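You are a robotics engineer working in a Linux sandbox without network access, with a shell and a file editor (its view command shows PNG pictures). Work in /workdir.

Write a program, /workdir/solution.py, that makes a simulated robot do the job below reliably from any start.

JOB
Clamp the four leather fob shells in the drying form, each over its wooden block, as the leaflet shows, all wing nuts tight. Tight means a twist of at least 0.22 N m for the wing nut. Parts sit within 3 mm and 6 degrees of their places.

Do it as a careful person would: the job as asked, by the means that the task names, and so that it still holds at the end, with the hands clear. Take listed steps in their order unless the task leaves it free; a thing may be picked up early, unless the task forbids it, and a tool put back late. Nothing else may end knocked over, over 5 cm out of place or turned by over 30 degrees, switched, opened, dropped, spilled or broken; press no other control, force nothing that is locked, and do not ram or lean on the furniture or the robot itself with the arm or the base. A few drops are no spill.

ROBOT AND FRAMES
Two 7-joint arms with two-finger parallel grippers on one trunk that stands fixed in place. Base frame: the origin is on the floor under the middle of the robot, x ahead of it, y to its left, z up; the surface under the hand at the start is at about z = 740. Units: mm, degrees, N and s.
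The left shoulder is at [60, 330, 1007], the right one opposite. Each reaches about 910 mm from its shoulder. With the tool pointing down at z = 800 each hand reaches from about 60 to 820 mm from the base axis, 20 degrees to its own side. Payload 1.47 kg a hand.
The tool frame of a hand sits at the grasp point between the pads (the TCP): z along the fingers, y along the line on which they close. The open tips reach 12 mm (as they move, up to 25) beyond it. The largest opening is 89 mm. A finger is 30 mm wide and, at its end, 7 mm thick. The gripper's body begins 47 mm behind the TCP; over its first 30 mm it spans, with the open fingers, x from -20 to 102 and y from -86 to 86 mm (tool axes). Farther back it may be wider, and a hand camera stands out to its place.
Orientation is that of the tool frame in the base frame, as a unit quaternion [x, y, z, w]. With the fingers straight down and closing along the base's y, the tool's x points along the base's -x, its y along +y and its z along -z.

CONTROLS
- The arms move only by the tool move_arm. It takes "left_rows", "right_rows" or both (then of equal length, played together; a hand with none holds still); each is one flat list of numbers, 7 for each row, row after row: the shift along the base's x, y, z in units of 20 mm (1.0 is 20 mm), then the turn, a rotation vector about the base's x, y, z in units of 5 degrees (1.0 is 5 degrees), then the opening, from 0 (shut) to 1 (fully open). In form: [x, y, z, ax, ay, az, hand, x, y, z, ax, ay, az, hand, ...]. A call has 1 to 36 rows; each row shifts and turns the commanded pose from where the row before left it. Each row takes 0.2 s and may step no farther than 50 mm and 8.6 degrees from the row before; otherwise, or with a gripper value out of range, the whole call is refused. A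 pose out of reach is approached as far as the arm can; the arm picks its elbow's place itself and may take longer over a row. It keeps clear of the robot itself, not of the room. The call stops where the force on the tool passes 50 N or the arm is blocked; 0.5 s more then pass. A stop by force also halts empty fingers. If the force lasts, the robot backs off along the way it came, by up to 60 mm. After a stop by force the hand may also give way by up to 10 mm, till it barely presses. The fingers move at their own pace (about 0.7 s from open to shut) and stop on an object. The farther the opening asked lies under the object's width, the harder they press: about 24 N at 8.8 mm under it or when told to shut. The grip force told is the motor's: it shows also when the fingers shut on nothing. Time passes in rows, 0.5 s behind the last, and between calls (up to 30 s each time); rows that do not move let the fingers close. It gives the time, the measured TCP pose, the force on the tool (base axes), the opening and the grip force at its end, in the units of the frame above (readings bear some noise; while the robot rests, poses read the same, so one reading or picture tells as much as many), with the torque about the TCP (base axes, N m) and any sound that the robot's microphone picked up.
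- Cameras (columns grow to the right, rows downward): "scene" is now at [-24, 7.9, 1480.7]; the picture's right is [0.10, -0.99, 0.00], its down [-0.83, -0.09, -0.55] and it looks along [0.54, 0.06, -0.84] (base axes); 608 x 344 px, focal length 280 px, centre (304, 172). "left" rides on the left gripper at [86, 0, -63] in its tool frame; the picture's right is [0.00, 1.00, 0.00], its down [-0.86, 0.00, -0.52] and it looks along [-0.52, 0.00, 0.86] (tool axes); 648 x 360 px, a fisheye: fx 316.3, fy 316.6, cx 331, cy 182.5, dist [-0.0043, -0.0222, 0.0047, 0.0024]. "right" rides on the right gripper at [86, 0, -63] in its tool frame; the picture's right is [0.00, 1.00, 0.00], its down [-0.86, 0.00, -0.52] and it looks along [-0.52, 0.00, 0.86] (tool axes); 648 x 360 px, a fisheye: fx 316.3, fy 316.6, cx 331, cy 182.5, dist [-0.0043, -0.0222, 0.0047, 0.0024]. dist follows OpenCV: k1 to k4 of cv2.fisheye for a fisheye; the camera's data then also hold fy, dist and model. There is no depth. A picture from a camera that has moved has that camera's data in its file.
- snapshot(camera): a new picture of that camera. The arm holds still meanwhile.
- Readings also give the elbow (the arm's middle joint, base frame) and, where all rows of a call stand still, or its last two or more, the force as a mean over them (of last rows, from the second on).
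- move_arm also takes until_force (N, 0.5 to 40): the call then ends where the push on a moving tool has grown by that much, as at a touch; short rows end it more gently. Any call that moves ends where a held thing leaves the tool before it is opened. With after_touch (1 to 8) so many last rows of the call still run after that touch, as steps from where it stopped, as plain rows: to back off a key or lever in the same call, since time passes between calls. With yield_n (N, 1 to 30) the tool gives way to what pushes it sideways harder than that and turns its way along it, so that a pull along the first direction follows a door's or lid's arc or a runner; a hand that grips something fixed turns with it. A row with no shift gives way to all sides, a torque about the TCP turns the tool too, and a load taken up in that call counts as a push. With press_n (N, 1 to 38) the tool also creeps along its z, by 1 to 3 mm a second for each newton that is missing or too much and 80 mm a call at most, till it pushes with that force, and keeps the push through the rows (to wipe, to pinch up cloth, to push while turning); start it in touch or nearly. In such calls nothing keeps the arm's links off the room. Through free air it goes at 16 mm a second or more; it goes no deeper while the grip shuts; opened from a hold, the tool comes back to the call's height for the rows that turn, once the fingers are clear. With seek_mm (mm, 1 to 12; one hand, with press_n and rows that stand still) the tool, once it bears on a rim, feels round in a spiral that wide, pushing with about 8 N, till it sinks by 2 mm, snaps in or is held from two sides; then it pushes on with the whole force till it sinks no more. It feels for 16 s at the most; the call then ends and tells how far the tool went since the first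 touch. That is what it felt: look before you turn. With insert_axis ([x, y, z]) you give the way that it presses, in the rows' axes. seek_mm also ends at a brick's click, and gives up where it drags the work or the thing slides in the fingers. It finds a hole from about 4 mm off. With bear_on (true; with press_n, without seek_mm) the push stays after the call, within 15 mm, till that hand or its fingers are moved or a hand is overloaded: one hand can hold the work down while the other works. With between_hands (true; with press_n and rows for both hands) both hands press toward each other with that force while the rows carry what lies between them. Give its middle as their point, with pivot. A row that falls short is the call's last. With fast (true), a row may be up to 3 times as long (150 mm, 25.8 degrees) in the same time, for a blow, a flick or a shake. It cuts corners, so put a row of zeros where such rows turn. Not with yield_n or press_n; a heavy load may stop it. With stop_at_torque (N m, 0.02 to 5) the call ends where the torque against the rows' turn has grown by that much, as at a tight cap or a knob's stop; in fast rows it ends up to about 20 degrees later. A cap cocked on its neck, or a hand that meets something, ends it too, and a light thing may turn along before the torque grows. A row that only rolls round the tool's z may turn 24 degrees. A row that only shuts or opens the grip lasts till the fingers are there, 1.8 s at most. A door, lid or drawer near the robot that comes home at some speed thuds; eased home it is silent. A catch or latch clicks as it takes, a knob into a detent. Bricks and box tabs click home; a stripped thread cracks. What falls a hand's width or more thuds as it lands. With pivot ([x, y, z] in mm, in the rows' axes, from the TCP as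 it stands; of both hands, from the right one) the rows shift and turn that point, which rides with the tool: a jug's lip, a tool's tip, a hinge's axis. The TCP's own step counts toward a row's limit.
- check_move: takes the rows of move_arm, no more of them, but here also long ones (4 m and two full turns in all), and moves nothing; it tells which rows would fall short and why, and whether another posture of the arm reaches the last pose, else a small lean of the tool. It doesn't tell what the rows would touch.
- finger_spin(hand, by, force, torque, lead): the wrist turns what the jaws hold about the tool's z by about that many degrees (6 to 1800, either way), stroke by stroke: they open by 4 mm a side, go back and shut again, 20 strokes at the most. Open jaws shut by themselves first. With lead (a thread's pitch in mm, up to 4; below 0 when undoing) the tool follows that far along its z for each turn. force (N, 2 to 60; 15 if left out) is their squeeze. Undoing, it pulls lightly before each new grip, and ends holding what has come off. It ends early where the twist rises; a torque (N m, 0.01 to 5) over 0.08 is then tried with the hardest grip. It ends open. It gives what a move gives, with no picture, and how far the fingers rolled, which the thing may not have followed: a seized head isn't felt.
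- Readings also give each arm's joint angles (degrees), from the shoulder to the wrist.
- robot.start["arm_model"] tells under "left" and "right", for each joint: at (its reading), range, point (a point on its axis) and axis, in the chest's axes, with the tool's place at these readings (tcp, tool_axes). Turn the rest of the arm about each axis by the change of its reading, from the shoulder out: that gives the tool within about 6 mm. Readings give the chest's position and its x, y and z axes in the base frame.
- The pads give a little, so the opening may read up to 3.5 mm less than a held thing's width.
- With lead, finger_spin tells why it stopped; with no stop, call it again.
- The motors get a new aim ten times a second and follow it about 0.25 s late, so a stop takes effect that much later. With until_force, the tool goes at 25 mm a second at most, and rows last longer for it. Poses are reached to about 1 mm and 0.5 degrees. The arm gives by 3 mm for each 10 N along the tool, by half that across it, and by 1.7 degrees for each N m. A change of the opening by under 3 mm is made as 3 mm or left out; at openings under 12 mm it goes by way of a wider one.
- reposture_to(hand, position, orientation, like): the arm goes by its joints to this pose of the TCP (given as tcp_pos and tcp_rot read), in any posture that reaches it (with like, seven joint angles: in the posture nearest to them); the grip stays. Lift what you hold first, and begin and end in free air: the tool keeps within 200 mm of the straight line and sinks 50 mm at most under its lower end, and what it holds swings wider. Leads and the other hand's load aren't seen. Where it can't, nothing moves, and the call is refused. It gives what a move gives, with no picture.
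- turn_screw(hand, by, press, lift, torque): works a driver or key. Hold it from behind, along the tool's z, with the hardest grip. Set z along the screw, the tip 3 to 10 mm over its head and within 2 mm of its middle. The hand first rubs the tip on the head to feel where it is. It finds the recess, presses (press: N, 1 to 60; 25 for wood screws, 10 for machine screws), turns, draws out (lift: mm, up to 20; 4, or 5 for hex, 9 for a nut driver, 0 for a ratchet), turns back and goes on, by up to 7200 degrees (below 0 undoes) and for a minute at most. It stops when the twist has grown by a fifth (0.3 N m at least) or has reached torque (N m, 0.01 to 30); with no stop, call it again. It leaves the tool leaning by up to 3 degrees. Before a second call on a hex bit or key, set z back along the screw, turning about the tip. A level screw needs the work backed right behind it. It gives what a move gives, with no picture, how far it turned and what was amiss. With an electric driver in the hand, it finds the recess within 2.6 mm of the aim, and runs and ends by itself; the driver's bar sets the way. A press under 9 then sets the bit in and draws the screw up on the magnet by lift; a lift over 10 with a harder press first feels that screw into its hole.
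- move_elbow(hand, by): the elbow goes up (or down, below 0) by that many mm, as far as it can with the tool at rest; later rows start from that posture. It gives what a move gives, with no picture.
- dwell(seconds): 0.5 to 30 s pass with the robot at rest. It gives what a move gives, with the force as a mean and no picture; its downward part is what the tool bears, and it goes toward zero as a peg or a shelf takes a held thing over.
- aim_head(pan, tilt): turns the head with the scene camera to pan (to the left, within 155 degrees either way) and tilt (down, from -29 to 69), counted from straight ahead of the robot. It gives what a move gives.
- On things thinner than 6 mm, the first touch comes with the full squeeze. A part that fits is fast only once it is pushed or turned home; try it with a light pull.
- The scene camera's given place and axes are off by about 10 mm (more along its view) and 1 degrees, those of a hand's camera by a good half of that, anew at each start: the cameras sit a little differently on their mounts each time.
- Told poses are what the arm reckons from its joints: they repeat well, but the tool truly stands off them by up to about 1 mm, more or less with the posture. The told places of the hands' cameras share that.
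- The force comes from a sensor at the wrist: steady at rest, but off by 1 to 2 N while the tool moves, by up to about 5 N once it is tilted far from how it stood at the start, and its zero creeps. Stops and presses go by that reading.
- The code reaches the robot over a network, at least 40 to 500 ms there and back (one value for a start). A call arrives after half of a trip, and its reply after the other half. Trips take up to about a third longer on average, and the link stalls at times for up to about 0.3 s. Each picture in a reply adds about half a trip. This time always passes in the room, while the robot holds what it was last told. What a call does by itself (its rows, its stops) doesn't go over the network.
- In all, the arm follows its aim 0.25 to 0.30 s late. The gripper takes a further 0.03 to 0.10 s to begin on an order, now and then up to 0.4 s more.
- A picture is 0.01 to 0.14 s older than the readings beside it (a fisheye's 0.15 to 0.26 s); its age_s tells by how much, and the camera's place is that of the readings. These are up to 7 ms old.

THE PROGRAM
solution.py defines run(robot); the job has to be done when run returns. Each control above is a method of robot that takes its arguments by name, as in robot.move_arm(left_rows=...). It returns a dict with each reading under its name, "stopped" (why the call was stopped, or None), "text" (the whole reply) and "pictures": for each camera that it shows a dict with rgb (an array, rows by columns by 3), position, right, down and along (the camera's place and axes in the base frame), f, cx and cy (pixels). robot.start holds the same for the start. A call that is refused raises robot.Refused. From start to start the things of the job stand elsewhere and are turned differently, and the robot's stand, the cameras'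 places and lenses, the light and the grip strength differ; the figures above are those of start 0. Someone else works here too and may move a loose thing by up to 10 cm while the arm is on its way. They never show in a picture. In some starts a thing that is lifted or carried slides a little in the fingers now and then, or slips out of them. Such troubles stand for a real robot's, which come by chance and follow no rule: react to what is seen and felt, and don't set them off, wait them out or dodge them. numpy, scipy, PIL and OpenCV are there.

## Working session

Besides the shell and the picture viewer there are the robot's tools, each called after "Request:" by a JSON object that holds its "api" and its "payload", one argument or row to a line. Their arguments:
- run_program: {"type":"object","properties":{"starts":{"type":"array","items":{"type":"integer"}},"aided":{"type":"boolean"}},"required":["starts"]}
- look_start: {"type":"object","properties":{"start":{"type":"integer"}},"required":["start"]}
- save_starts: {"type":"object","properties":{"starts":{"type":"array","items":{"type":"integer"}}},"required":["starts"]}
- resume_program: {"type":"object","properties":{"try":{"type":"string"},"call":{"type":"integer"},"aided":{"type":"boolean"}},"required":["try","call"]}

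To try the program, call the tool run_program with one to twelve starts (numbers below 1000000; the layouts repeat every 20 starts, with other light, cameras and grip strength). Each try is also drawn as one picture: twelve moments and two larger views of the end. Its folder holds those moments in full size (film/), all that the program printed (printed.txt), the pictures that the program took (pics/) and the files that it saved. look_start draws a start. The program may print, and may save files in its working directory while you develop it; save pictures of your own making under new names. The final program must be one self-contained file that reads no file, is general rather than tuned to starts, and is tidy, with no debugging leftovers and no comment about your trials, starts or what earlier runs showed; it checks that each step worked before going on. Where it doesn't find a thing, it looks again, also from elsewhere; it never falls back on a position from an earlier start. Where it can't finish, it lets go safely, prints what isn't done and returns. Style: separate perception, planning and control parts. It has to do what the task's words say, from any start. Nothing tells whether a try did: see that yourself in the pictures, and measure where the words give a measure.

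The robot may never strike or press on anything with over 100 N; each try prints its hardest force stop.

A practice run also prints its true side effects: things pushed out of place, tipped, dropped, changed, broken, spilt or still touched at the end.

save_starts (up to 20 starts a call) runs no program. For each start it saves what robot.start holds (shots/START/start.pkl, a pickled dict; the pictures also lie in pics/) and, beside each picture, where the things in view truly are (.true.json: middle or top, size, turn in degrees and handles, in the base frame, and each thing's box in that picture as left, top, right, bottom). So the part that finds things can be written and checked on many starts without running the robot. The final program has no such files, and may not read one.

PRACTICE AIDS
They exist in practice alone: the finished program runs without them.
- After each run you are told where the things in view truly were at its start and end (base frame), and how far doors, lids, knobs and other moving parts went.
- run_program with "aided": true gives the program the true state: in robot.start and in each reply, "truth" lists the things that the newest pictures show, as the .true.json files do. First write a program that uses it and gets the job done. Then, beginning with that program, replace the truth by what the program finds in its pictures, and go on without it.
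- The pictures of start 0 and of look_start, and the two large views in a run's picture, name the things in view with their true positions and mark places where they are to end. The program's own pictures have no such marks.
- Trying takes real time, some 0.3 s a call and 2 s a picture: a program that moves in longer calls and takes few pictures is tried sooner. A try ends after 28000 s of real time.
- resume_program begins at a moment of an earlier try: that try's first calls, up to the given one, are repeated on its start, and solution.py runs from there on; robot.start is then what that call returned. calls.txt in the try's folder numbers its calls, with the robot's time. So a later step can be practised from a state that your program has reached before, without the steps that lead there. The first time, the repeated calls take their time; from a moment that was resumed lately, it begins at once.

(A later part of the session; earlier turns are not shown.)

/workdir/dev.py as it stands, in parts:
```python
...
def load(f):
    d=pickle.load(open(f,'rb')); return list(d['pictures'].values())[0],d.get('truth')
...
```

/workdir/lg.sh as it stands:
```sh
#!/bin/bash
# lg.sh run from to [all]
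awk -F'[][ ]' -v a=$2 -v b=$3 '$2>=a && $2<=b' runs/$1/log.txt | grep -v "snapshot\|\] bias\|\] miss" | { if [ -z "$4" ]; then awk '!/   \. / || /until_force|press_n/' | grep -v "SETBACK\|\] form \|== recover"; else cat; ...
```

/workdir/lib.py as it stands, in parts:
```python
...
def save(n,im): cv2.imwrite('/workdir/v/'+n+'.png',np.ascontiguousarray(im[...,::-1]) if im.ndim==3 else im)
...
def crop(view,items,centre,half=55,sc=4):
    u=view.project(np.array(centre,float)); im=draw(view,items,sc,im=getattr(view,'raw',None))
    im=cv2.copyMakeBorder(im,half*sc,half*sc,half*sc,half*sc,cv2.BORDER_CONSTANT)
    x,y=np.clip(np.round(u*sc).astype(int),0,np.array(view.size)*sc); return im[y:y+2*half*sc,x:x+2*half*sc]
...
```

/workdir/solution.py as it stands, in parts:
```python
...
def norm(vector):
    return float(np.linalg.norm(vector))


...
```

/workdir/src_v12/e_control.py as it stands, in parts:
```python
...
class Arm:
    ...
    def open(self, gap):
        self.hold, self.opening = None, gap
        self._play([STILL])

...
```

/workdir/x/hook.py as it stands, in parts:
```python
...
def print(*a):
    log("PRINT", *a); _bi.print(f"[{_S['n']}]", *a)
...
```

```bash
cd /workdir; python3 - <<'E'
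from PIL import Image
import json
d='runs/032_start3013/'
ims=[Image.open(d+f'pics/{n}_right.png') for n in (906,916,926,936)]
for n in (906,916,926,936):
    print(n, json.load(open(d+f'pics/{n}_right.json')).get('position'))
e=Image.open(d+'film/11_1472s.png'); print(e.size)
W,H=ims[0].size
M=Image.new('RGB',(2*W,3*H))
for i,im in enumerate(ims): M.paste(im,((i%2)*W,(i//2)*H))
M.paste(e.crop((240,150,380,228)).resize((W,H),Image.LANCZOS),(0,2*H))
M.save('v/end3013.png')
E
```

```text
906 [595.2, -28.1, 874.0]
916 [443.4, 253.2, 873.1]
926 [507.4, -28.2, 874.2]
936 [576.2, 233.3, 874.5]
(640, 400)
```

View /workdir/v/end3013.png

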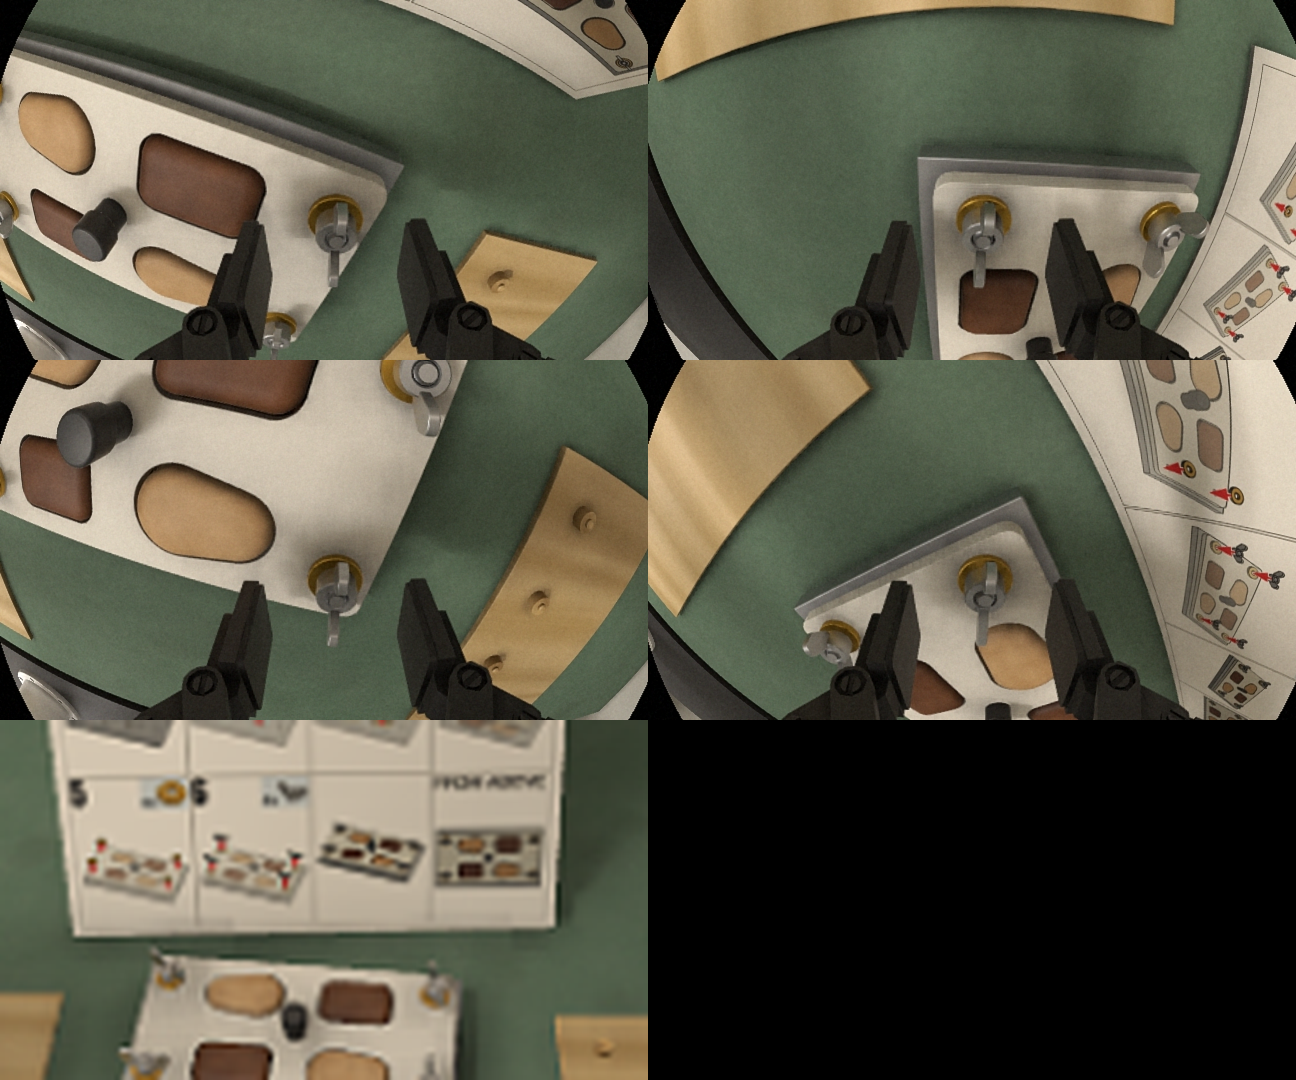

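```bash
cd /workdir; cat > t107.py <<'E'
import numpy as np
# (base x,y,yaw), shells [(x,y,yaw)], frame, washers
D={
3012:((512,-104,-96),[(551,-62,84),(484,-55,-97),(542,-151,-96),(475,-145,-96)],(513,-104,-96),[(569,-1),(457,-206),(480,8),(546,-216)]),
3013:((477,56,-95),[(439,14,-94),(508,8,-95),(447,103,-95),(515,98,85)],(477,56,-95),[(531,160),(423,-47),(442,168),(513,-55)]),
3014:((610,93,-92),[(576,48,-93),(643,46,88),(578,138,-92),(646,136,89)],(611,93,-92),[(659,199),(562,-13),(569,202),(653,-16)]),
3015:((542,-30,-97),[(581,11,83),(570,-78,-97),(514,20,-97),(503,-70,-97)],(543,-30,-97),[(599,73),(485,-131),(510,83),(575,-142)]),
3016:((519,77,-92),[(556,120,87),(552,30,-93),(487,122,-92),(484,33,-92)],(519,77,-93),[(569,183),(470,-29),(479,187),(560,-33)]),
3017:((531,82,-89),[(498,36,-89),(566,37,-89),(497,126,-89),(565,127,91)],(531,82,-89),[(575,190),(488,-27),(485,189),(578,-26)]),
3018:((533,-6,-88),[(502,-52,-88),(569,-50,92),(499,37,-89),(566,41,92)],(534,-6,-88),[(576,104),(492,-115),(486,101),(583,-112)]),
3019:((582,68,-89),[(549,22,-88),(618,23,-89),(549,112,-90),(616,113,90)],(583,67,-89),[(626,176),(539,-41),(536,175),(629,-39)]),
3020:((542,-43,-95),[(505,-84,-95),(573,-91,85),(513,4,-95),(580,-1,85)],(543,-43,-95),[(597,60),(489,-147),(508,68),(578,-154)]),
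3021:((477,-104,-85),[(507,-57,94),(514,-147,-85),(439,-62,-85),(447,-152,-84)],(477,-104,-85),[(513,7),(441,-216),(423,-1),(531,-209)]),
3022:((473,28,-84),[(503,76,96),(435,70,96),(512,-13,-84),(444,-20,-85)],(474,29,-84),[(507,141),(439,-83),(418,132),(529,-75)]),
3023:((588,53,-90),[(622,97,91),(623,7,-90),(554,98,-90),(555,7,-88)],(589,53,-90),[(633,161),(544,-56),(543,161),(634,-55)]),
}
import solution as S
seats=[s[:2,3] for f,s in S.SEATS]; studs=np.array(S.STUDS)
for k,(b,sh,fr,wa) in D.items():
    a=np.radians(b[2]); R=np.array([[np.cos(a),np.sin(a)],[-np.sin(a),np.cos(a)]])
    loc=lambda p:R@(np.array(p[:2])-b[:2])
    ds=[min(np.linalg.norm(loc(s)-q) for q in seats) for s in sh]
    da=[abs((s[2]-b[2]+90)%180-90) for s in sh]
    dw=[min(np.linalg.norm(loc(s)-q) for q in studs) for s in wa]
    print(k,'shell %.1f mm %d deg'%(max(ds),max(da)),'frame %.1f mm %d deg'%(np.linalg.norm(loc(fr)),abs(fr[2]-b[2])),'washer %.1f'%max(dw))
E
python3 t107.py; cmp solution.py runs/032_start3023/solution.py && echo same; cp solution.py final_032.py
for s in 3012 3016 3018 3020 3023; do echo $s; cat runs/032_start$s/printed.txt; done
python3 - <<'E'
from PIL import Image, ImageDraw
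import glob
M=Image.new('RGB',(4*400,3*300))
for i,s in enumerate(range(3012,3024)):
    f=sorted(glob.glob(f'/workdir/runs/032_start{s}/film/*.png'))[-1]
    im=Image.open(f).crop((170,110,470,335)).resize((400,300),Image.LANCZOS)
    ImageDraw.Draw(im).text((4,4),str(s),fill='red')
    M.paste(im,((i%4)*400,(i//4)*300))
M.save('/workdir/v/ends032.png')
E
```

```text
3012 shell 1.9 mm 1 deg frame 1.0 mm 0 deg washer 1.5
3013 shell 1.2 mm 1 deg frame 0.0 mm 0 deg washer 0.8
3014 shell 2.7 mm 1 deg frame 1.0 mm 0 deg washer 1.9
3015 shell 1.5 mm 0 deg frame 1.0 mm 0 deg washer 1.6
3016 shell 1.5 mm 1 deg frame 0.0 mm 1 deg washer 1.3
3017 shell 1.4 mm 0 deg frame 0.0 mm 0 deg washer 1.2
3018 shell 1.9 mm 1 deg frame 1.0 mm 0 deg washer 1.9
3019 shell 1.8 mm 1 deg frame 1.4 mm 0 deg washer 1.2
3020 shell 1.2 mm 0 deg frame 1.0 mm 0 deg washer 1.5
3021 shell 1.4 mm 1 deg frame 0.0 mm 0 deg washer 1.4
3022 shell 1.0 mm 1 deg frame 1.4 mm 0 deg washer 1.7
3023 shell 2.2 mm 2 deg frame 1.0 mm 0 deg washer 1.4
same
3012
Trying again, as the square block slipped out of the fingers.
Trying again, as the square shell slipped out of the fingers.
The shells are clamped and all wing nuts are tight.
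3016
Trying again, as the fingers closed to 0 mm, not 39 mm.
Trying again, as the wing nut slipped out of the fingers.
The shells are clamped and all wing nuts are tight.
3018
Trying again, as the fingers closed to 0 mm, not 35 mm.
The shells are clamped and all wing nuts are tight.
3020
Trying again, as the oval block slipped out of the fingers.
The shells are clamped and all wing nuts are tight.
3023
Trying again, as the square block slipped out of the fingers.
Trying again, as the right arm was stopped in row 3 (right hand): the held thing left the tool; the commanded pose is now the measured one.
Trying again, as the right arm was stopped in row 3 (right hand): the held thing left the tool; the commanded pose is now the measured one.
The shells are clamped and all wing nuts are tight.
```

View /workdir/v/ends032.png

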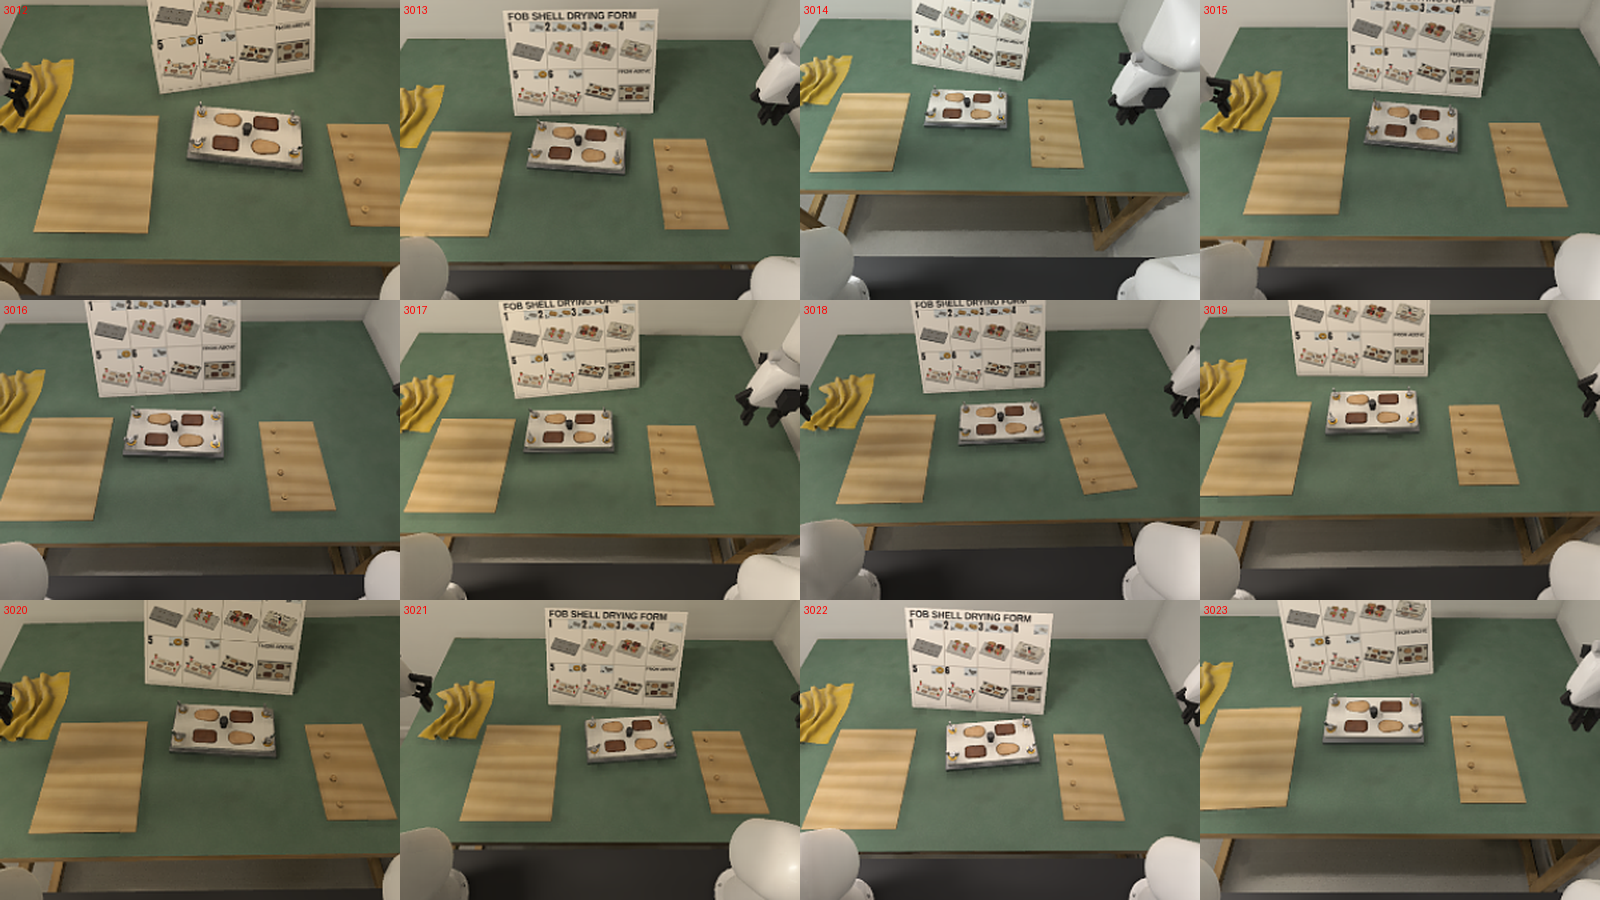

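```bash
cd /workdir; cat x/frames.py; cat runs/031_start1000/printed.txt; grep -n "insert frame" runs/031_start1000/log.txt runs/031_start1003/log.txt | cut -c1-100
```

```text
# ---- frame trials (practice only): the test itself upsets a shell or the frame, then lets the job go on ----
_STARTS = [(439.1, 146.2), (456.0, 80.7), (414.9, 205.0), (488.7, 215.2), (374.1, 272.1), (445.1, 126.5), (445.4, 295.2),
           (442.5, 299.0), (446.8, 236.8), (452.7, 283.1), (377.9, 102.8), (379.6, 264.4), (443.4, 132.5), (416.8, 262.9),
           (295.5, 654.1), (423.6, 184.2), (546.4, 339.6), (487.6, 339.6), (425.5, 182.6), (397.5, 236.2)]
_KINDS = ["berth", "lost", "studs", "half", "askew", "berth", "lost", "studs", "half", "askew", "berth", "stall",
          "berth", "lost", "studs", "half", "askew", "berth", "half", "askew"]
def _lift_shell(j, place):
    w = j.world; w.loosen(place)
    part = j.examine(j.find(place, w.base[:3, 3]), place)
    j.take(part, plan_grasp(part, place, Relief(w, without=part), j.effort))
def _scenario(i):
    kind = _KINDS[i]; log("SCENARIO", kind); cover, lower, line_up = Job.cover_shells, Job.lower, Job.line_up; done = []
    def cover2(j):
        w = j.world; place = STEPS["shells"][i % 4]
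        if kind == "berth": j.persist(j.lay_aside, FRAME_PLACE)
        if kind in ("berth", "lost", "askew"):
            home = w.fitted[place]; j.persist(lambda p: (w.fitted.setdefault(p, home), _lift_shell(j, p)), place)
            if kind == "askew":
                T = w.base @ home @ level_pose(3, 2, 0, 25)
                j.travel(j.arm.hold.tool_for(shifted(T, 22 * Z))); j.arm.feel(shifted(j.arm.pose, -22 * Z), 2.5); j.let_go()
            else:
                j.put_down(place); w.loose = [p for p in w.loose if p.shape is not place.shape]
            w.fitted[place] = home; log("INJECT shell upset", i % 4)
        cover(j)
        raise Impasse("the test is over")
    def lower2(j, place, home):
        if place is FRAME_PLACE and not done and kind in ("studs", "half", "stall"):
            done.append(1); log("INJECT", kind)
            if kind == "stall": return False
            j.travel(shifted(j.arm.pose, (5, 5, 2) if kind == "studs" else (-85, 10, 12)))
            j.arm.open(j.arm.gap + 25)
            raise Setback("the test let the frame fall")
        return lower(j, place, home)
    Job.cover_shells, Job.lower = cover2, lower2
for _n in ("lay_aside", "uncover_shells"): _wrap(Job, _n, before=lambda j, *a, _n=_n: log("==", _n))
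_wrap(_G, "fills_window", after=lambda r, *a: log("window", r, f"d{_last['fit'].detail:.2f}"))
def _berths(r, origin, relief):
    log("berths", len(r), [f"{c:.1f} {T[:2,3]} {azimuth(T[:3,0]):.0f}" for c, T in r[:3]])
    _pk.dump((relief.wide - relief.world.table, r), open(f"berths{_S['n']}.pkl", "wb"))
_wrap(_G, "frame_berths", after=_berths)
_run3 = run
def run(robot):
    x = robot.start["left_tcp_pos"]; _S["limit"] = 5000
    _scenario(int(np.argmin(np.linalg.norm(np.array(_STARTS) - x[:2], axis=1)))); _run3(robot)
[251] Going back a step, as a window of the frame shows no shell.
[324] Trying again, as the form was not seen.
[349] Stopping, as the test is over.
[351] Not done: 4 of 4 washers not fitted.
[351] Not done: 4 of 4 wing nuts not fitted.
[351] Not done: 4 of 4 wing nuts not tightened.
runs/031_start1000/log.txt:428:[240 416] == insert frame [0. 0.] real 597
runs/031_start1000/log.txt:563:[305 525] == insert frame [0. 0.] real 720
runs/031_start1000/log.txt:618:[339 617] == insert frame [0. 0.] real 981
runs/031_start1003/log.txt:393:[215 394] == insert frame [0. 0.] real 590
runs/031_start1003/log.txt:443:[242 442] == insert frame [0. 0.] real 642
runs/031_start1003/log.txt:498:[276 540] == insert frame [0. 0.] real 922
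runs/031_start1003/log.txt:628:[337 660] == insert frame [0. 0.] real 1042
```

```bash
cd /workdir; cat src/e_control.py; sed -n 1,60p src/b_shapes.py
```

```text
# ======================================================================================
# Control: the moves of one arm
# ======================================================================================

STILL = np.zeros(6)
FASTEST_ROLL = 22.5  # Degrees a row.
CONTACT_FORCE = 10.0  # More than the load and the sensor's error can account for.


class Setback(Exception):
    """A step did not go as planned, but may be tried again."""


class Shortfall(Setback):
    """An arm could not follow its way in the posture that it had."""


class Impasse(Exception):
    """The job cannot go on."""


class Arm:
    """One arm with its hand and camera."""

    def __init__(self, robot, side):
        self.robot, self.side, self.optics = robot, side, Optics()
        self.hold, self.opening = None, FULL_GAP
        self.offset = STILL  # From the told pose to the one that the camera's data give.
        self._read(robot.start)

    def _read(self, reply):
        names = ("tcp_pos", "tcp_rot", "finger_gap", "ft_force", "ft_torque", "elbow")
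        place, rotation, self.gap, self.force, self.torque, self.elbow = (reply[f"{self.side}_{n}"] for n in names)
        self.told = pose(place, Rotation.from_quat(rotation).as_matrix())

    @property
    def pose(self):
        return nudged(self.told, self.offset)

    def _call(self, control, **arguments):
        """Tells why the call was stopped, or None."""
        try:
            reply = getattr(self.robot, control)(**arguments)
        except self.robot.Refused as refusal:
            raise Setback(f"the {self.side} arm refused a move: {refusal}") from refusal
        self._read(reply)
        if self.hold and self.gap < 2:
            name, self.hold = self.hold.shape.name, None
            raise Setback(f"the {name} slipped out of the fingers")
        return reply["stopped"]

    def _play(self, steps, **options):
        opening = min(self.opening / FULL_GAP, 1)
        rows = [float(number) for step in steps for number in (*step[:3] / 20, *step[3:] / 5, opening)]
        return self._call("move_arm", **{self.side + "_rows": rows}, **options)

    @property
    def carried(self):
        """Points of the fingers and of what they hold, in the tool frame."""
        if self.hold:
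            return np.vstack([finger_points(self.gap), self.hold.points])
        return np.vstack([finger_points(self.gap), finger_points(self.opening)])

    def reposture(self, goal):
        """Go to a pose that faces away from the shoulder, with the elbow up and the wrist unwound."""
        shoulder_turn = -SIDES[self.side] * bearing(self.side, goal[:3, 3])
        self._call("reposture_to", hand=self.side, position=goal[:3, 3].tolist(),
                   orientation=Rotation.from_matrix(goal[:3, :3]).as_quat().tolist(),
                   like=[shoulder_turn, -14, 0, 129, 0, 65, 0])

    def raise_elbow(self):
        """Bring the elbow back over the arm if it has wandered aside, where it costs reach and might meet a wall."""
        wrist = posture(self.side, self.pose)[1] - SHOULDER[self.side]
        if abs((self.elbow - SHOULDER[self.side]) @ unit(np.cross(Z, wrist))) > 55:
            self._call("move_elbow", hand=self.side, by=150)

    def follow(self, poses, within=3.0):
        """Go through the poses in free air, and come to rest within so many mm and degrees of the last."""
        for _ in range(3):
            steps = []
            for start, goal in zip([self.pose] + poses, poses):
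                count = max(rows_between(start, goal), 1)
                steps += [difference(goal, start) / count] * count
            for leg in np.array_split(steps + [STILL], len(steps) // 14 + 1):
                stopped = self._play(leg)
                if norm(self.force) > CONTACT_FORCE:
                    raise Setback(f"the {self.side} hand met something on its way")
                if len(leg) > 5:
                    self.raise_elbow()
                if stopped:
                    raise (Shortfall if "blocked" in stopped else Setback)(f"the {self.side} arm was {stopped}")
            poses = poses[-1:]
            miss = np.linalg.norm(difference(poses[0], self.pose).reshape(2, 3), axis=1).max()
            if miss < within or miss > 25:
                break
        if miss > within + 2:
            raise Shortfall(f"the {self.side} arm fell short")

    def rise(self, height):
        start = self.pose
        self.follow([shifted(start, Z * up) for up in np.linspace(0, height, int(height / 15) + 2)[1:]], within=10)

    def feel(self, goal, force, pace=3.0):
        """Go to the goal by so many mm a row. Tells whether a touch ended the move first."""
        step = difference(goal, self.pose)
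        count = min(int(max(norm(step[:3]), norm(step[3:])) / pace + 1), 36)
        return self._play([step / count] * count, until_force=force) is not None

    def bear_down(self, force, **options):
        self._play([STILL] * 2, press_n=force, insert_axis=[0, 0, -1], **options)

    def wipe(self, shift, force):
        """Go sideways while bearing down."""
        count = int(norm(shift) / 3 + 1)
        self._play([STILL] * 3 + [np.r_[shift / count, 0, 0, 0]] * count, press_n=force, insert_axis=[0, 0, -1])

    def grip(self, width):
        """Close the fingers on something of this width, or fail."""
        self.open(0)
        if abs(self.gap - width) > 4.5:
            raise Setback(f"the fingers closed to {self.gap:.0f} mm, not {width:.0f} mm")

    def open(self, gap):
        self.hold, self.opening = None, gap
        self._play([STILL])

    def roll(self, degrees, pace=FASTEST_ROLL, sink=0.0, **options):
        """Turn about the upright tool's axis. Tells whether the move was stopped."""
        count = int(np.clip(np.ceil(abs(degrees) / pace), 1, 36))
        axis = -self.pose[:3, 2]
        return self._play([np.r_[-sink * Z, degrees * axis] / count] * count, **options) is not None

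    def strain(self, degrees):
        """Turn a little against what is held, and rest. Gives the torque about the upright axis."""
        self._play([np.r_[0, 0, 0, -degrees * self.pose[:3, 2]], STILL, STILL])
        return self.torque[2]

    def look(self):
        view = View(self.robot.snapshot(camera=self.side)["pictures"][self.side], self.optics, self.gap)
        self.offset = difference(view.tool, self.told)
        return view


# ======================================================================================
# Shapes: what the parts look like and where they belong
# ======================================================================================

# Kinds of edge: a body's outline, the rim of a bright face, an engraved line, a corner of polished metal,
# a dark hole, a shaded wall.
OUTLINE, RIM, LINE, GLINT, HOLE, SHADE = range(6)


def outline(circles, grow=0.0, step=2.5):
    """Points and outward normals round the convex hull of circles (x, y, r), given anticlockwise."""
    circles = np.array(circles, float)
    sides = [0.0]
    if len(circles) > 1:
        runs = np.roll(circles, -1, 0) - circles
        sides = np.arctan2(runs[:, 1], runs[:, 0]) - np.arccos(-runs[:, 2] / np.hypot(runs[:, 0], runs[:, 1]))
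    points, normals = [], []
    for i, (x, y, r) in enumerate(circles):
        sweep = (sides[i] - sides[i - 1]) % (2 * np.pi) or 2 * np.pi
        count = int(max(sweep * r / step, sweep * 3) + 1)
        angles = sides[i - 1] + sweep * (np.arange(count) + 0.5) / count
        normals.append(np.c_[np.cos(angles), np.sin(angles)])
        points.append((x, y) + (r + grow) * normals[-1])
        if len(circles) > 1:
            side = np.array([np.cos(sides[i]), np.sin(sides[i])])
            ends = [c[:2] + (c[2] + grow) * side for c in (circles[i], circles[(i + 1) % len(circles)])]
            count = int(norm(ends[1] - ends[0]) / step + 1)
            points.append(np.linspace(*ends, 2 * count + 1)[1::2])
            normals.append(np.tile(side, (count, 1)))
    return np.vstack(points), np.vstack(normals)


def oblong(length, width, radius):
    corners = ((1, 1), (-1, 1), (-1, -1), (1, -1))
    return [(i * (length / 2 - radius), j * (width / 2 - radius), radius) for i, j in corners]


def disc(radius, x=0.0, y=0.0):
    return [(x, y, radius)]


def placed(circles, T):
    return [(*carry(T, (x, y, 0))[:2], r) for x, y, r in circles]


def at_height(points, z):
    return np.c_[points, np.full(len(points), z)]


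def solid(circles, profile):
    """A convex body as a stack of outlines; the profile lists (height, growth)."""
    return np.vstack([at_height(outline(circles, grow)[0], z) for z, grow in profile])


def box(xs, ys, zs, step=1000.0):
    """The corners of a box, or points all through it at about the given step."""
    runs = [np.linspace(low, high, int(np.ceil((high - low) / step)) + 1) for low, high in (xs, ys, zs)]
    return np.array(list(itertools.product(*runs)))
```

```bash
cd /workdir; W=230 ./lg.sh 031_start1000 238 252 all; echo ......;  W=230 ./lg.sh 031_start1000 296 348 all | grep -v "spot\|survey"
```

```text
[238 414] . move_arm l 11 {'until_force': 5} [689. 294. 782.7] tw 13.0 ln 1.4 gap 37.2 F [-0.2, 1.1, -0.5] 
[239 415] . move_arm l 1 [688.8 294.2 782.4] tw 13.0 ln 1.4 gap 21.6 F [-0.1, 1.0, -0.5] 
[240 416] . move_arm l 3 [688.3 294.1 807.4] tw 13.1 ln 1.5 gap 21.6 F [0.0, 0.6, -2.8] 
[240 416] == insert frame [0. 0.]
[241 419] . move_arm l 11 [571.6 126.3 902.9] tw -18.5 ln 1.0 gap 21.6 F [-0.6, 1.0, -2.8] 
[242 421] . move_arm l 11 [453.6 -42.2 844. ] tw -50.8 ln 0.2 gap 21.6 F [-0.5, 0.8, -2.8] 
[243 421] held [ 0.3 0.1 -1.3 -0.2 -0. -0.1] q0.92 d0.80 v0.53 [453.8 -42.8 824.8] TRUE clamp frame [453.0, -43.0, 824.0] yaw -94.0 tilt 0
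[243 421] form True [-0.5 0.1 -0. -0.2] [544.1 -41.3 755.8] yaw -94.6 tilt 0.0 q0.91 v0.15
[244 423] . move_arm l 6 [543.9 -40.6 828.2] tw -57.5 ln 0.4 gap 21.6 F [-0.5, 0.7, -2.8] 
[245 426] . move_arm l 12 {'until_force': 2.5} [544.2 -40.9 797.8] tw -57.3 ln 0.4 gap 21.6 F [-0.4, 0.3, -3.0] TOUCH
[246 426] held [-0.1 0. -0. -0. -0.3 -0.1] q0.97 d0.80 v0.53 [544.4 -41.2 778.9] TRUE clamp frame [544.0, -42.0, 778.0] yaw -95.0 tilt 0
[246 426] lower True [ 0.3 0.2 1.1 0.2 -0.2 -0.1]
[247 428] . move_arm l 1 [544.2 -40.9 798. ] tw -57.3 ln 0.4 gap 32.8 F [-0.4, 1.1, -0.5] 
[248 429] . move_arm l 5 [543.6 -40.4 842.7] tw -57.3 ln 0.4 gap 32.8 F [-0.5, 0.5, -0.6] 
[249 429] form True [ 0.5 -0.1 1.3 0. ] [544.6 -41.4 757.1] yaw -94.6 tilt 0.0 q0.90 v0.64
[249 429] home True frame [ 0. 0. 0.1 -0.3 0.1 0. ] m0.84 TRUE clamp frame [544.0, -42.0, 778.0] yaw -95.0 tilt 0
[250 430] . move_arm l 3 [544.3 -46.4 923.4] tw -57.0 ln 15.0 gap 88.3 F [-0.6, 0.6, 0.0] 
[251 430] form True [ 0. 0.6 -1. -0. ] [544.6 -40.8 756. ] yaw -94.6 tilt 0.0 q0.93 v1.00
[251 430] home True frame [-0. -0. -0.2 0. 0.1 -0. ] m0.86 TRUE clamp frame [544.0, -42.0, 778.0] yaw -95.0 tilt 0
[251 430] window False d0.88
[251 430] window True d0.01
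[251 430] window True d0.02
[251 430] window True d0.00
[251 430] PRINT Going back a step, as a window of the frame shows no shell.
[251 430] == uncover_shells
[251 430] == survey [544.6 -40.8 756. ]
[252 434] . move_arm l 11 [546.1 -38.6 946.4] tw 27.7 ln 16.7 gap 88.3 F [-0.6, 0.5, -0.6] 
......
[296 511] . reposture l 0 {'hand': 'left'} [399.5 419.6 980.5] tw 0.3 ln 0.3 gap 88.8 F [-0.4, 0.7, -0.4] 
[297 514] . move_arm r 9 [ 472.7 -432.9 954.6] tw 27.2 ln 0.3 gap 88.8 F [0.0, -0.4, -0.1] 
[298 516] . move_arm r 9 [ 631.7 -358.1 911.6] tw 72.6 ln 0.3 gap 88.8 F [-0.2, -0.3, 0.0] 
[300 518] . move_arm r 3 [ 704.5 -384.7 912.3] tw 74.5 ln 0.3 gap 88.8 F [-0.2, -0.2, 0.0] 
[301 518] identify frame c[ 690. -424.7 759.8] yaw 39.7 tilt 0.0 q1.00 d1.00 v1.00 -> frame c[ 690.4 -424.5 758.9] yaw 39.8 tilt 0.2 q0.95 d0.80 v1.00 TRUE clamp frame [689.0, -425.0, 759.0] yaw -140.0 tilt 0
[301 518] grasp right [ 690.4 -424.4 780. ] tw 48 ln 0 cr 0.0 w 21.0/37 cost 0.4 det 0
[301 518] == take
[302 520] . move_arm r 7 [ 688.8 -424.8 810.6] tw 48.3 ln 0.0 gap 37.2 F [0.1, -0.3, 0.0] 
[303 523] . move_arm r 10 {'until_force': 5} [ 690.2 -425.5 780.6] tw 48.4 ln 0.6 gap 37.2 F [0.0, -0.1, 0.0] 
[304 524] . move_arm r 1 [ 690.1 -425.4 780.5] tw 48.4 ln 0.5 gap 21.6 F [-0.8, -0.2, 1.0] 
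[305 525] . move_arm r 3 [ 689.6 -425.7 805.2] tw 48.4 ln 0.5 gap 21.6 F [-0.2, -0.2, -2.8] 
[305 525] == insert frame [0. 0.]
[306 528] . move_arm r 11 [ 561.3 -216.9 955.2] tw 48.9 ln 0.3 gap 21.6 F [-0.1, -0.4, -2.1] 
[307 531] . move_arm r 10 [454.6 -43.2 846. ] tw 49.5 ln 0.4 gap 21.6 F [-0.1, -0.2, -2.3] 
[308 531] held [ 0.7 -0.1 -0. 0.4 0.1 -0. ] q0.95 d0.80 v0.54 [455.8 -41.9 824.6] TRUE clamp frame [454.0, -43.0, 825.0] yaw -95.0 tilt 1
[308 531] form True [-0.2 0.2 0.2 0.2] [544.2 -41.7 755.9] yaw -94.3 tilt 0.0 q0.90 v0.14
[309 533] . move_arm r 5 [542.9 -42.3 830.9] tw 54.6 ln 0.5 gap 22.0 F [-0.2, -0.1, -2.3] 
[310 534] . move_arm r 12 {'until_force': 2.5} [542.7 -42.4 830.8] tw 54.6 ln 0.5 gap 22.0 F [-0.1, 0.0, -2.4] TOUCH
[311 535] . move_arm r 2 {'press_n': 6} [543.6 -41.8 830.6] tw 54.6 ln 0.5 gap 22.0 F [-1.1, -1.6, 5.7] 
[312 552] . move_arm r 2 {'press_n': 6, 'seek_mm': 3} [540.7 -40.4 827.7] tw 50.2 ln 0.7 gap 22.0 F [0.7, -1.7, 2.9] the right tool went since the first touch=[-2.7, 1.4, -3.0]
[313 552] . move_arm r 11 {'until_force': 2.5} [540.3 -39.6 827.7] tw 50.1 ln 0.7 gap 22.0 F [-0.2, -0.4, -1.2] TOUCH
[314 553] . move_arm r 2 {'press_n': 6} [541.1 -39. 827.6] tw 50.1 ln 0.6 gap 22.0 F [-1.6, -1.4, 4.4] 
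[315 570] . move_arm r 2 {'press_n': 6, 'seek_mm': 3} [543.7 -39.3 824.7] tw 50.4 ln 0.6 gap 21.6 F [-0.6, -0.2, 3.5] the right tool went since the first touch=[2.7, -0.4, -2.9]
[316 571] . move_arm r 10 {'until_force': 2.5} [544. -39.5 824.7] tw 50.9 ln 0.6 gap 21.6 F [-0.7, -0.5, 0.8] TOUCH
[317 572] . move_arm r 2 {'press_n': 6} [544.2 -39.1 824.7] tw 50.9 ln 0.6 gap 21.6 F [-1.3, -0.7, 3.4] 
[318 589] . move_arm r 2 {'press_n': 6, 'seek_mm': 3} [546.3 -38.4 821.7] tw 53.4 ln 0.7 gap 21.6 F [-0.9, 0.6, 2.9] the right tool went since the first touch=[2.0, 0.6, -2.9]
[319 589] held [-1.1 -0. -3.7 -0. 0.2 1.9] q0.95 d0.80 v0.53 [547.3 -38.9 804. ] TRUE clamp frame [546.0, -40.0, 804.0] yaw -98.0 tilt 0
[319 589] lower False [ 3.1 2.7 26.1 -0.1 -0. -3.3]
[320 590] . move_arm r 4 [546.7 -38.6 855.7] tw 52.6 ln 0.7 gap 21.6 F [-0.3, -0.3, -2.5] 
[321 592] . move_arm r 5 [543.7 -37.4 923.1] tw 52.3 ln 15.0 gap 21.6 F [0.3, -0.1, -2.8] 
[322 592] form False [0. 0. 0. 0.] [544.2 -41.7 755.9] yaw -94.3 tilt 0.0 q0.32 v0.27
[323 595] . move_arm r 3 [546.2 -14.4 999.7] tw 50.5 ln 14.9 gap 21.6 F [0.2, -0.4, -2.7] 
[324 595] form False [0. 0. 0. 0.] [544.2 -41.7 755.9] yaw -94.3 tilt 0.0 q0.26 v0.30
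[324 595] SETBACK in insert the form was not seen
[324 595] PRINT Trying again, as the form was not seen.
[324 595] == recover frame [0. 0.]
[325 597] . move_arm r 3 [ 546. -14.4 1025.2] tw 50.5 ln 14.9 gap 21.6 F [-0.2, -0.2, -2.6] 
[325 597] == put_down frame [0. 0.]
[325 597] berths 132 ['1.8 [360. -35.] 80', '1.9 [360. -80.] 90', '2.1 [345. -95.] 80']
[326 600] . move_arm r 11 [359. -34.9 791.5] tw 37.3 ln 0.5 gap 21.6 F [0.1, 0.0, -2.4] 
[327 602] . move_arm r 6 {'until_force': 3} [359.4 -34.8 779.9] tw 37.4 ln 0.8 gap 21.6 F [-0.3, -0.2, -2.2] TOUCH
[328 603] . move_arm r 1 [359.5 -34.7 780. ] tw 37.4 ln 0.8 gap 32.8 F [-0.1, 0.0, 0.1] 
[329 605] . move_arm r 5 [358.8 -34.3 824.7] tw 37.3 ln 0.8 gap 32.8 F [0.0, -0.2, -0.4] 
[330 606] . move_arm r 6 [544.7 -37.5 922.9] tw 50.8 ln 14.9 gap 88.8 F [-0.2, 0.2, -0.1] 
[331 606] form True [ 0.5 -0.9 -0.8 -0.1] [544.6 -42.6 755.1] yaw -94.4 tilt 0.0 q0.93 v0.47
[331 606] == examine frame [0. 0.]
[331 606] grasp right [360.3 -35.2 780.9] tw 36 ln 0 cr 0.0 w 21.0/37 cost 1.8 det 0
[332 608] . move_arm r 4 [440.2 -5. 911.7] tw 39.7 ln 0.3 gap 88.8 F [-0.2, -0.1, 0.2] 
[334 610] . move_arm r 3 [366.6 7.2 912.1] tw 32.0 ln 0.2 gap 88.8 F [0.1, 0.0, -0.2] 
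[335 610] identify frame c[360.3 -35.2 759.8] yaw 80.2 tilt 0.0 q1.00 d1.00 v1.00 -> frame c[360.2 -35.1 759. ] yaw 77.8 tilt 0.1 q0.96 d0.80 v1.00 TRUE clamp frame [359.0, -36.0, 759.0] yaw -102.0 tilt 0
[335 610] grasp right [360.2 -35.1 780.2] tw 33 ln 0 cr 0.0 w 21.0/37 cost 1.7 det 0
[335 610] == take
[336 612] . move_arm r 6 [359.3 -35.4 811.5] tw 33.5 ln 0.4 gap 36.8 F [0.0, -0.3, -0.1] 
[337 615] . move_arm r 11 {'until_force': 5} [359.7 -35.6 780.6] tw 33.3 ln 0.1 gap 36.8 F [0.1, 0.1, 0.0] 
[338 616] . move_arm r 1 [359.2 -35.4 780.6] tw 33.3 ln 0.4 gap 21.6 F [-0.6, -0.2, -0.1] 
[339 617] . move_arm r 3 [358.8 -35.4 805.3] tw 33.2 ln 0.3 gap 21.6 F [-0.1, 0.0, -2.3] 
[339 617] == insert frame [0. 0.]
[340 619] . move_arm r 6 [453. -43.3 845.2] tw 48.9 ln 0.4 gap 21.6 F [-0.1, 0.0, -2.6] 
[341 619] held [-0.3 -0.1 0.1 0.4 -0.1 0. ] q0.95 d0.80 v0.54 [454.3 -42.6 823.7] TRUE clamp frame [453.0, -44.0, 824.0] yaw -95.0 tilt 1
[341 619] form True [-0.1 0.2 0.7 0.1] [544.5 -42.3 755.8] yaw -94.3 tilt 0.0 q0.89 v0.14
[342 621] . move_arm r 6 [542.8 -42.8 830.2] tw 55.3 ln 0.2 gap 21.6 F [-0.1, -0.1, -2.5] 
[343 624] . move_arm r 11 {'until_force': 2.5} [543.1 -42.4 799.3] tw 55.3 ln 0.2 gap 21.6 F [-0.1, -0.1, -2.3] TOUCH
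[344 624] held [-0. 0.1 -0. -0.2 0.1 0.3] q0.95 d0.80 v0.53 [544.3 -42.2 777.6] TRUE clamp frame [543.0, -43.0, 778.0] yaw -94.0 tilt 0
[344 624] lower True [-0.3 0.1 -0.1 -0.1 0. 0. ]
[345 626] . move_arm r 1 [543.1 -42.4 799.3] tw 55.3 ln 0.2 gap 32.8 F [-0.1, -0.2, -0.5] 
[346 627] . move_arm r 5 [543.2 -42.5 844.3] tw 55.3 ln 0.2 gap 32.8 F [-0.3, -0.2, -0.4] 
[347 627] form True [-0.2 0.2 0.2 -0. ] [544.4 -42.2 756. ] yaw -94.3 tilt 0.0 q0.97 v0.63
[347 627] home True frame [-0. -0. -0. 0.2 -0.1 0. ] m0.90 TRUE clamp frame [543.0, -43.0, 778.0] yaw -95.0 tilt 0
[348 628] . move_arm r 3 [543.2 -37.7 923.5] tw 54.6 ln 14.8 gap 88.3 F [-0.1, 0.3, -0.1] 
```

```bash
cd /workdir; W=230 ./lg.sh 031_start1003 236 262 all | grep -v "spot\|survey"; sed -n 60,140p src/b_shapes.py
```

```text
[237 434] . move_arm r 3 [458.9 112.2 921.1] tw 44.3 ln 0.2 gap 89.0 F [-0.1, -0.1, 0.2] 
[238 434] identify frame c[460.9 69.9 769. ] yaw 91.9 tilt 8.1 q0.96 d0.80 v0.77 -> frame c[460.9 70.6 768.4] yaw 92.3 tilt 8.3 q0.97 d0.80 v1.00 TRUE clamp frame [460.0, 70.0, 768.0] yaw -88.0 tilt 8
[238 434] grasp right [457.8 70.5 789.3] tw 47 ln 8 cr 0.0 w 21.0/37 cost 0.9 det 0
[238 434] == take
[239 437] . move_arm r 6 [452.1 70.1 822.9] tw 46.7 ln 7.9 gap 36.8 F [0.1, -0.2, -0.1] 
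[240 440] . move_arm r 12 {'until_force': 5} [457.1 70.2 788.9] tw 47.1 ln 8.4 gap 36.8 F [-0.1, -0.1, 0.3] 
[241 441] . move_arm r 1 [457.1 70.2 788.9] tw 47.1 ln 8.3 gap 21.8 F [-0.3, -0.2, 0.2] 
[242 442] . move_arm r 3 [457. 70. 813.5] tw 47.1 ln 8.4 gap 21.8 F [-0.1, 0.0, -2.1] 
[242 442] == insert frame [0. 0.]
[243 444] . move_arm r 5 [500.2 52.7 845.4] tw 49.8 ln 0.2 gap 21.8 F [-0.2, -0.2, -2.2] 
[244 444] held [ 0.3 -0.1 0. 0.2 0.1 0.1] q0.94 d0.80 v0.53 [500.9 52.6 824.4] TRUE clamp frame [500.0, 52.0, 824.0] yaw -90.0 tilt 0
[244 444] form True [-0.2 0.2 -0.6 0.2] [590.4 52.6 755.5] yaw -89.2 tilt 0.0 q0.90 v0.14
[245 446] . move_arm r 6 [589.6 52.6 830.4] tw 55.0 ln 0.2 gap 22.1 F [-0.2, 0.1, -1.3] 
[246 448] . move_arm r 12 {'until_force': 2.5} [589.6 52.7 830.4] tw 55.0 ln 0.2 gap 22.1 F [0.0, 0.3, -1.9] TOUCH
[247 449] . move_arm r 2 {'press_n': 6} [590.5 53.2 830.2] tw 55.0 ln 0.1 gap 22.1 F [-1.4, -1.0, 4.7] 
[248 466] . move_arm r 2 {'press_n': 6, 'seek_mm': 3} [590.9 56.1 827. ] tw 52.0 ln 0.2 gap 21.8 F [0.0, 0.0, 3.6] the right tool went since the first touch=[0.5, 2.8, -3.4]
[249 467] . move_arm r 11 {'until_force': 2.5} [590.7 55.9 826.9] tw 51.7 ln 0.2 gap 21.8 F [-0.1, 0.1, -0.4] TOUCH
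[250 468] . move_arm r 2 {'press_n': 6} [591. 56. 826.9] tw 51.2 ln 0.1 gap 21.8 F [-0.5, -0.2, 2.9] 
[251 485] . move_arm r 2 {'press_n': 6, 'seek_mm': 3} [591.6 57.4 824.7] tw 54.9 ln 0.2 gap 21.8 F [-0.6, -1.0, 3.9] the right tool went since the first touch=[0.5, 1.5, -2.3]
[252 486] . move_arm r 10 {'until_force': 2.5} [591.2 57.3 824.7] tw 54.7 ln 0.2 gap 21.8 F [0.0, -0.3, -0.3] TOUCH
[253 487] . move_arm r 2 {'press_n': 6} [591.8 57.6 824.7] tw 54.1 ln 0.2 gap 21.8 F [-0.3, -0.3, 2.4] 
[254 504] . move_arm r 2 {'press_n': 6, 'seek_mm': 3} [592.5 59.2 822.3] tw 57.8 ln 0.2 gap 21.8 F [-1.3, -0.6, 4.7] the right tool went since the first touch=[0.7, 1.5, -2.4]
[255 504] held [-1.6 0. -2.6 -0. 0. 10.8] q0.92 d0.80 v0.52 [593.3 57.6 803.9] TRUE clamp frame [593.0, 57.0, 804.0] yaw -97.0 tilt 0
[255 504] lower False [ 2.9 5. 26.4 -0. -0.1 -7.8]
[256 506] . move_arm r 4 [592.8 59.2 856.4] tw 58.2 ln 0.4 gap 21.8 F [-0.2, 0.1, -2.1] 
[257 508] . move_arm r 5 [589.2 57.3 923. ] tw 58.0 ln 15.1 gap 21.8 F [0.0, -0.1, -1.9] 
[258 508] form False [0. 0. 0. 0.] [590.4 52.6 755.5] yaw -89.2 tilt 0.0 q0.20 v0.39
[259 511] . move_arm r 3 [587.6 80.3 999.5] tw 56.5 ln 15.2 gap 21.8 F [-0.3, -0.2, -1.6] 
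[260 511] form False [0. 0. 0. 0.] [590.4 52.6 755.5] yaw -89.2 tilt 0.0 q0.00 v0.00
[260 511] SETBACK in insert the form was not seen
[260 511] PRINT Trying again, as the form was not seen.
[260 511] == recover frame [0. 0.]
[261 513] . move_arm r 3 [ 588.1 79.6 1023.6] tw 56.4 ln 15.2 gap 21.8 F [0.0, 0.0, -2.0] 
[261 513] == put_down frame [0. 0.]
[261 513] berths 150 ['3.9 [ 825. -260.] 20', '4.1 [ 855. -260.] 30', '4.2 [ 870. -260.] 10']
[262 516] . move_arm r 9 [ 638.3 -268.8 872.9] tw 31.7 ln 4.6 gap 21.8 F [-0.4, 0.3, -2.1] 
    return np.array(list(itertools.product(*runs)))


def domed(bottom, top, fillet, grow=0.0):
    angles = np.radians([0, 20, 40, 60, 75, 90])
    return [(bottom, grow)] + [(top - fillet * (1 - np.sin(a)), grow - fillet * (1 - np.cos(a))) for a in angles]


def mark(circles, z, style, grow=0.0, face=1, cut_out=False, step=2.5, axes=np.eye(3)):
    """An edge round a flat face, as rows of point, outward direction, the face's normal, and style."""
    points, normals = outline(circles, grow, step)
    vectors = at_height(points, z), at_height(-normals if cut_out else normals, 0), at_height(0 * points, face)
    return np.column_stack([rows @ axes.T for rows in vectors] + [np.full(len(points), style)])


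@dataclass(eq=False)
class Shape:
    """Convex bodies, the edges that show on them, and how the thing lies and is held."""

    name: str
    colour: np.ndarray
    bodies: list
    marks: list = ()
    drawn: list = None  # The bodies whose outlines show; all, if left out.
    dome: np.ndarray = None  # A body that shows dark against the others too.
    sunk_to: float = -np.inf  # No outline shows below this height.
    period: float = 360  # It looks the same after this turn about its z.
    usual_sides: tuple = ((0, 0, -1),)  # The sides on which it is laid out,
    other_sides: tuple = ()  # those on which it may land,
    rare_sides: tuple = ()  # and those on which it stays only by luck, or where it leans on something.
    topple: float = 70  # Let go at this tilt or less, it falls upright.
    on_side: tuple = ()  # The best tilt at which to let it go so that it stays on its side, and the slack in that.
    waist: tuple = (0, 0, 0)  # The point between the pads,
    grip_height: float = 0  # the height of the fingertips over its foot,
    closings: tuple = ((90, 0),)  # and the headings along which the fingers may close, with their costs.

    def __post_init__(self):
        self.drawn = self.bodies if self.drawn is None else self.drawn
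        self.marks = np.vstack([np.zeros((0, 10)), *self.marks])
        self.points = np.vstack(self.bodies)
        self.middle = (self.points.min(0) + self.points.max(0)) / 2
        self.radius = np.linalg.norm(self.points[:, :2], axis=1).max()

    def bottom(self, T):
        return carry(T, self.points)[:, 2].min()

    def centre(self, T):
        return carry(T, self.middle)

    def resting(self, rotation, level, place=(0, 0)):
        """The pose in which the shape, so turned, rests on that level with its middle over the place."""
        T = pose(-rotation @ self.middle, rotation)
        return shifted(T, (place[0], place[1], level - self.bottom(T)))

    def twins(self, T):
        """The poses in which the shape looks just as it does at T."""
        return [T @ level_pose(0, 0, 0, yaw) for yaw in np.arange(0, 360, self.period)]

    def twin_nearest(self, T, other):
        return max(self.twins(T), key=lambda twin: twin[:3, 0] @ other[:3, 0])


# Colours are (log red / green, log green / blue), counted from the colour of the mat.
MAT, GREY, WOOD, TAN, BROWN, BRASS = np.array(
    [(0, 0), (0.19, -0.14), (0.37, 0.21), (0.38, 0.14), (0.54, 0.10), (0.43, 0.62)])

FOOTPRINT = {"square": oblong(52, 33, 7), "oval": [(-10.0, 0, 17.4), (16.6, 0, 13.0)]}
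PIN_OFFSET = {"square": 10.0, "oval": 15.0}
PERIOD = {"square": 180, "oval": 360}
WAIST = {"square": (0, 0, 7), "oval": (-8, 0, 7)}
LONG_SIDES = {"square": ((0, 1, 0),), "oval": ((0.17, 1, 0), (0.17, -1, 0))}

# The origin of the base is in the middle of its top face, that of every other shape in its underside.
BASE_THICKNESS, FLANGE, FRAME_THICKNESS, WASHER_THICKNESS = 16.0, 3.0, 10.0, 4.0
PIN_RADIUS, PIN_HEIGHT, STUD_HEIGHT, BLOCK_HEIGHT, SHELL_HEIGHT = 2.6, 10.0, 29.2, 14.0, 17.0
HUB_RADIUS, HUB_HEIGHT, WING_SPAN, WING_THICKNESS, LEAD_IN, THREAD_PITCH = 8.3, 11.0, 38.0, 3.4, 5.0, 1.25
FRAME_TOP = FLANGE + FRAME_THICKNESS
WASHER_TOP = FRAME_TOP + WASHER_THICKNESS
SEATS = [("oval", level_pose(44, -34, 0)), ("square", level_pose(45, 34, 0)),
         ("oval", level_pose(-44, 34, 0, 180)), ("square", level_pose(-45, -34, 0))]
STUDS = [(108, 45), (-108, -45), (108, -45), (-108, 45)]
```

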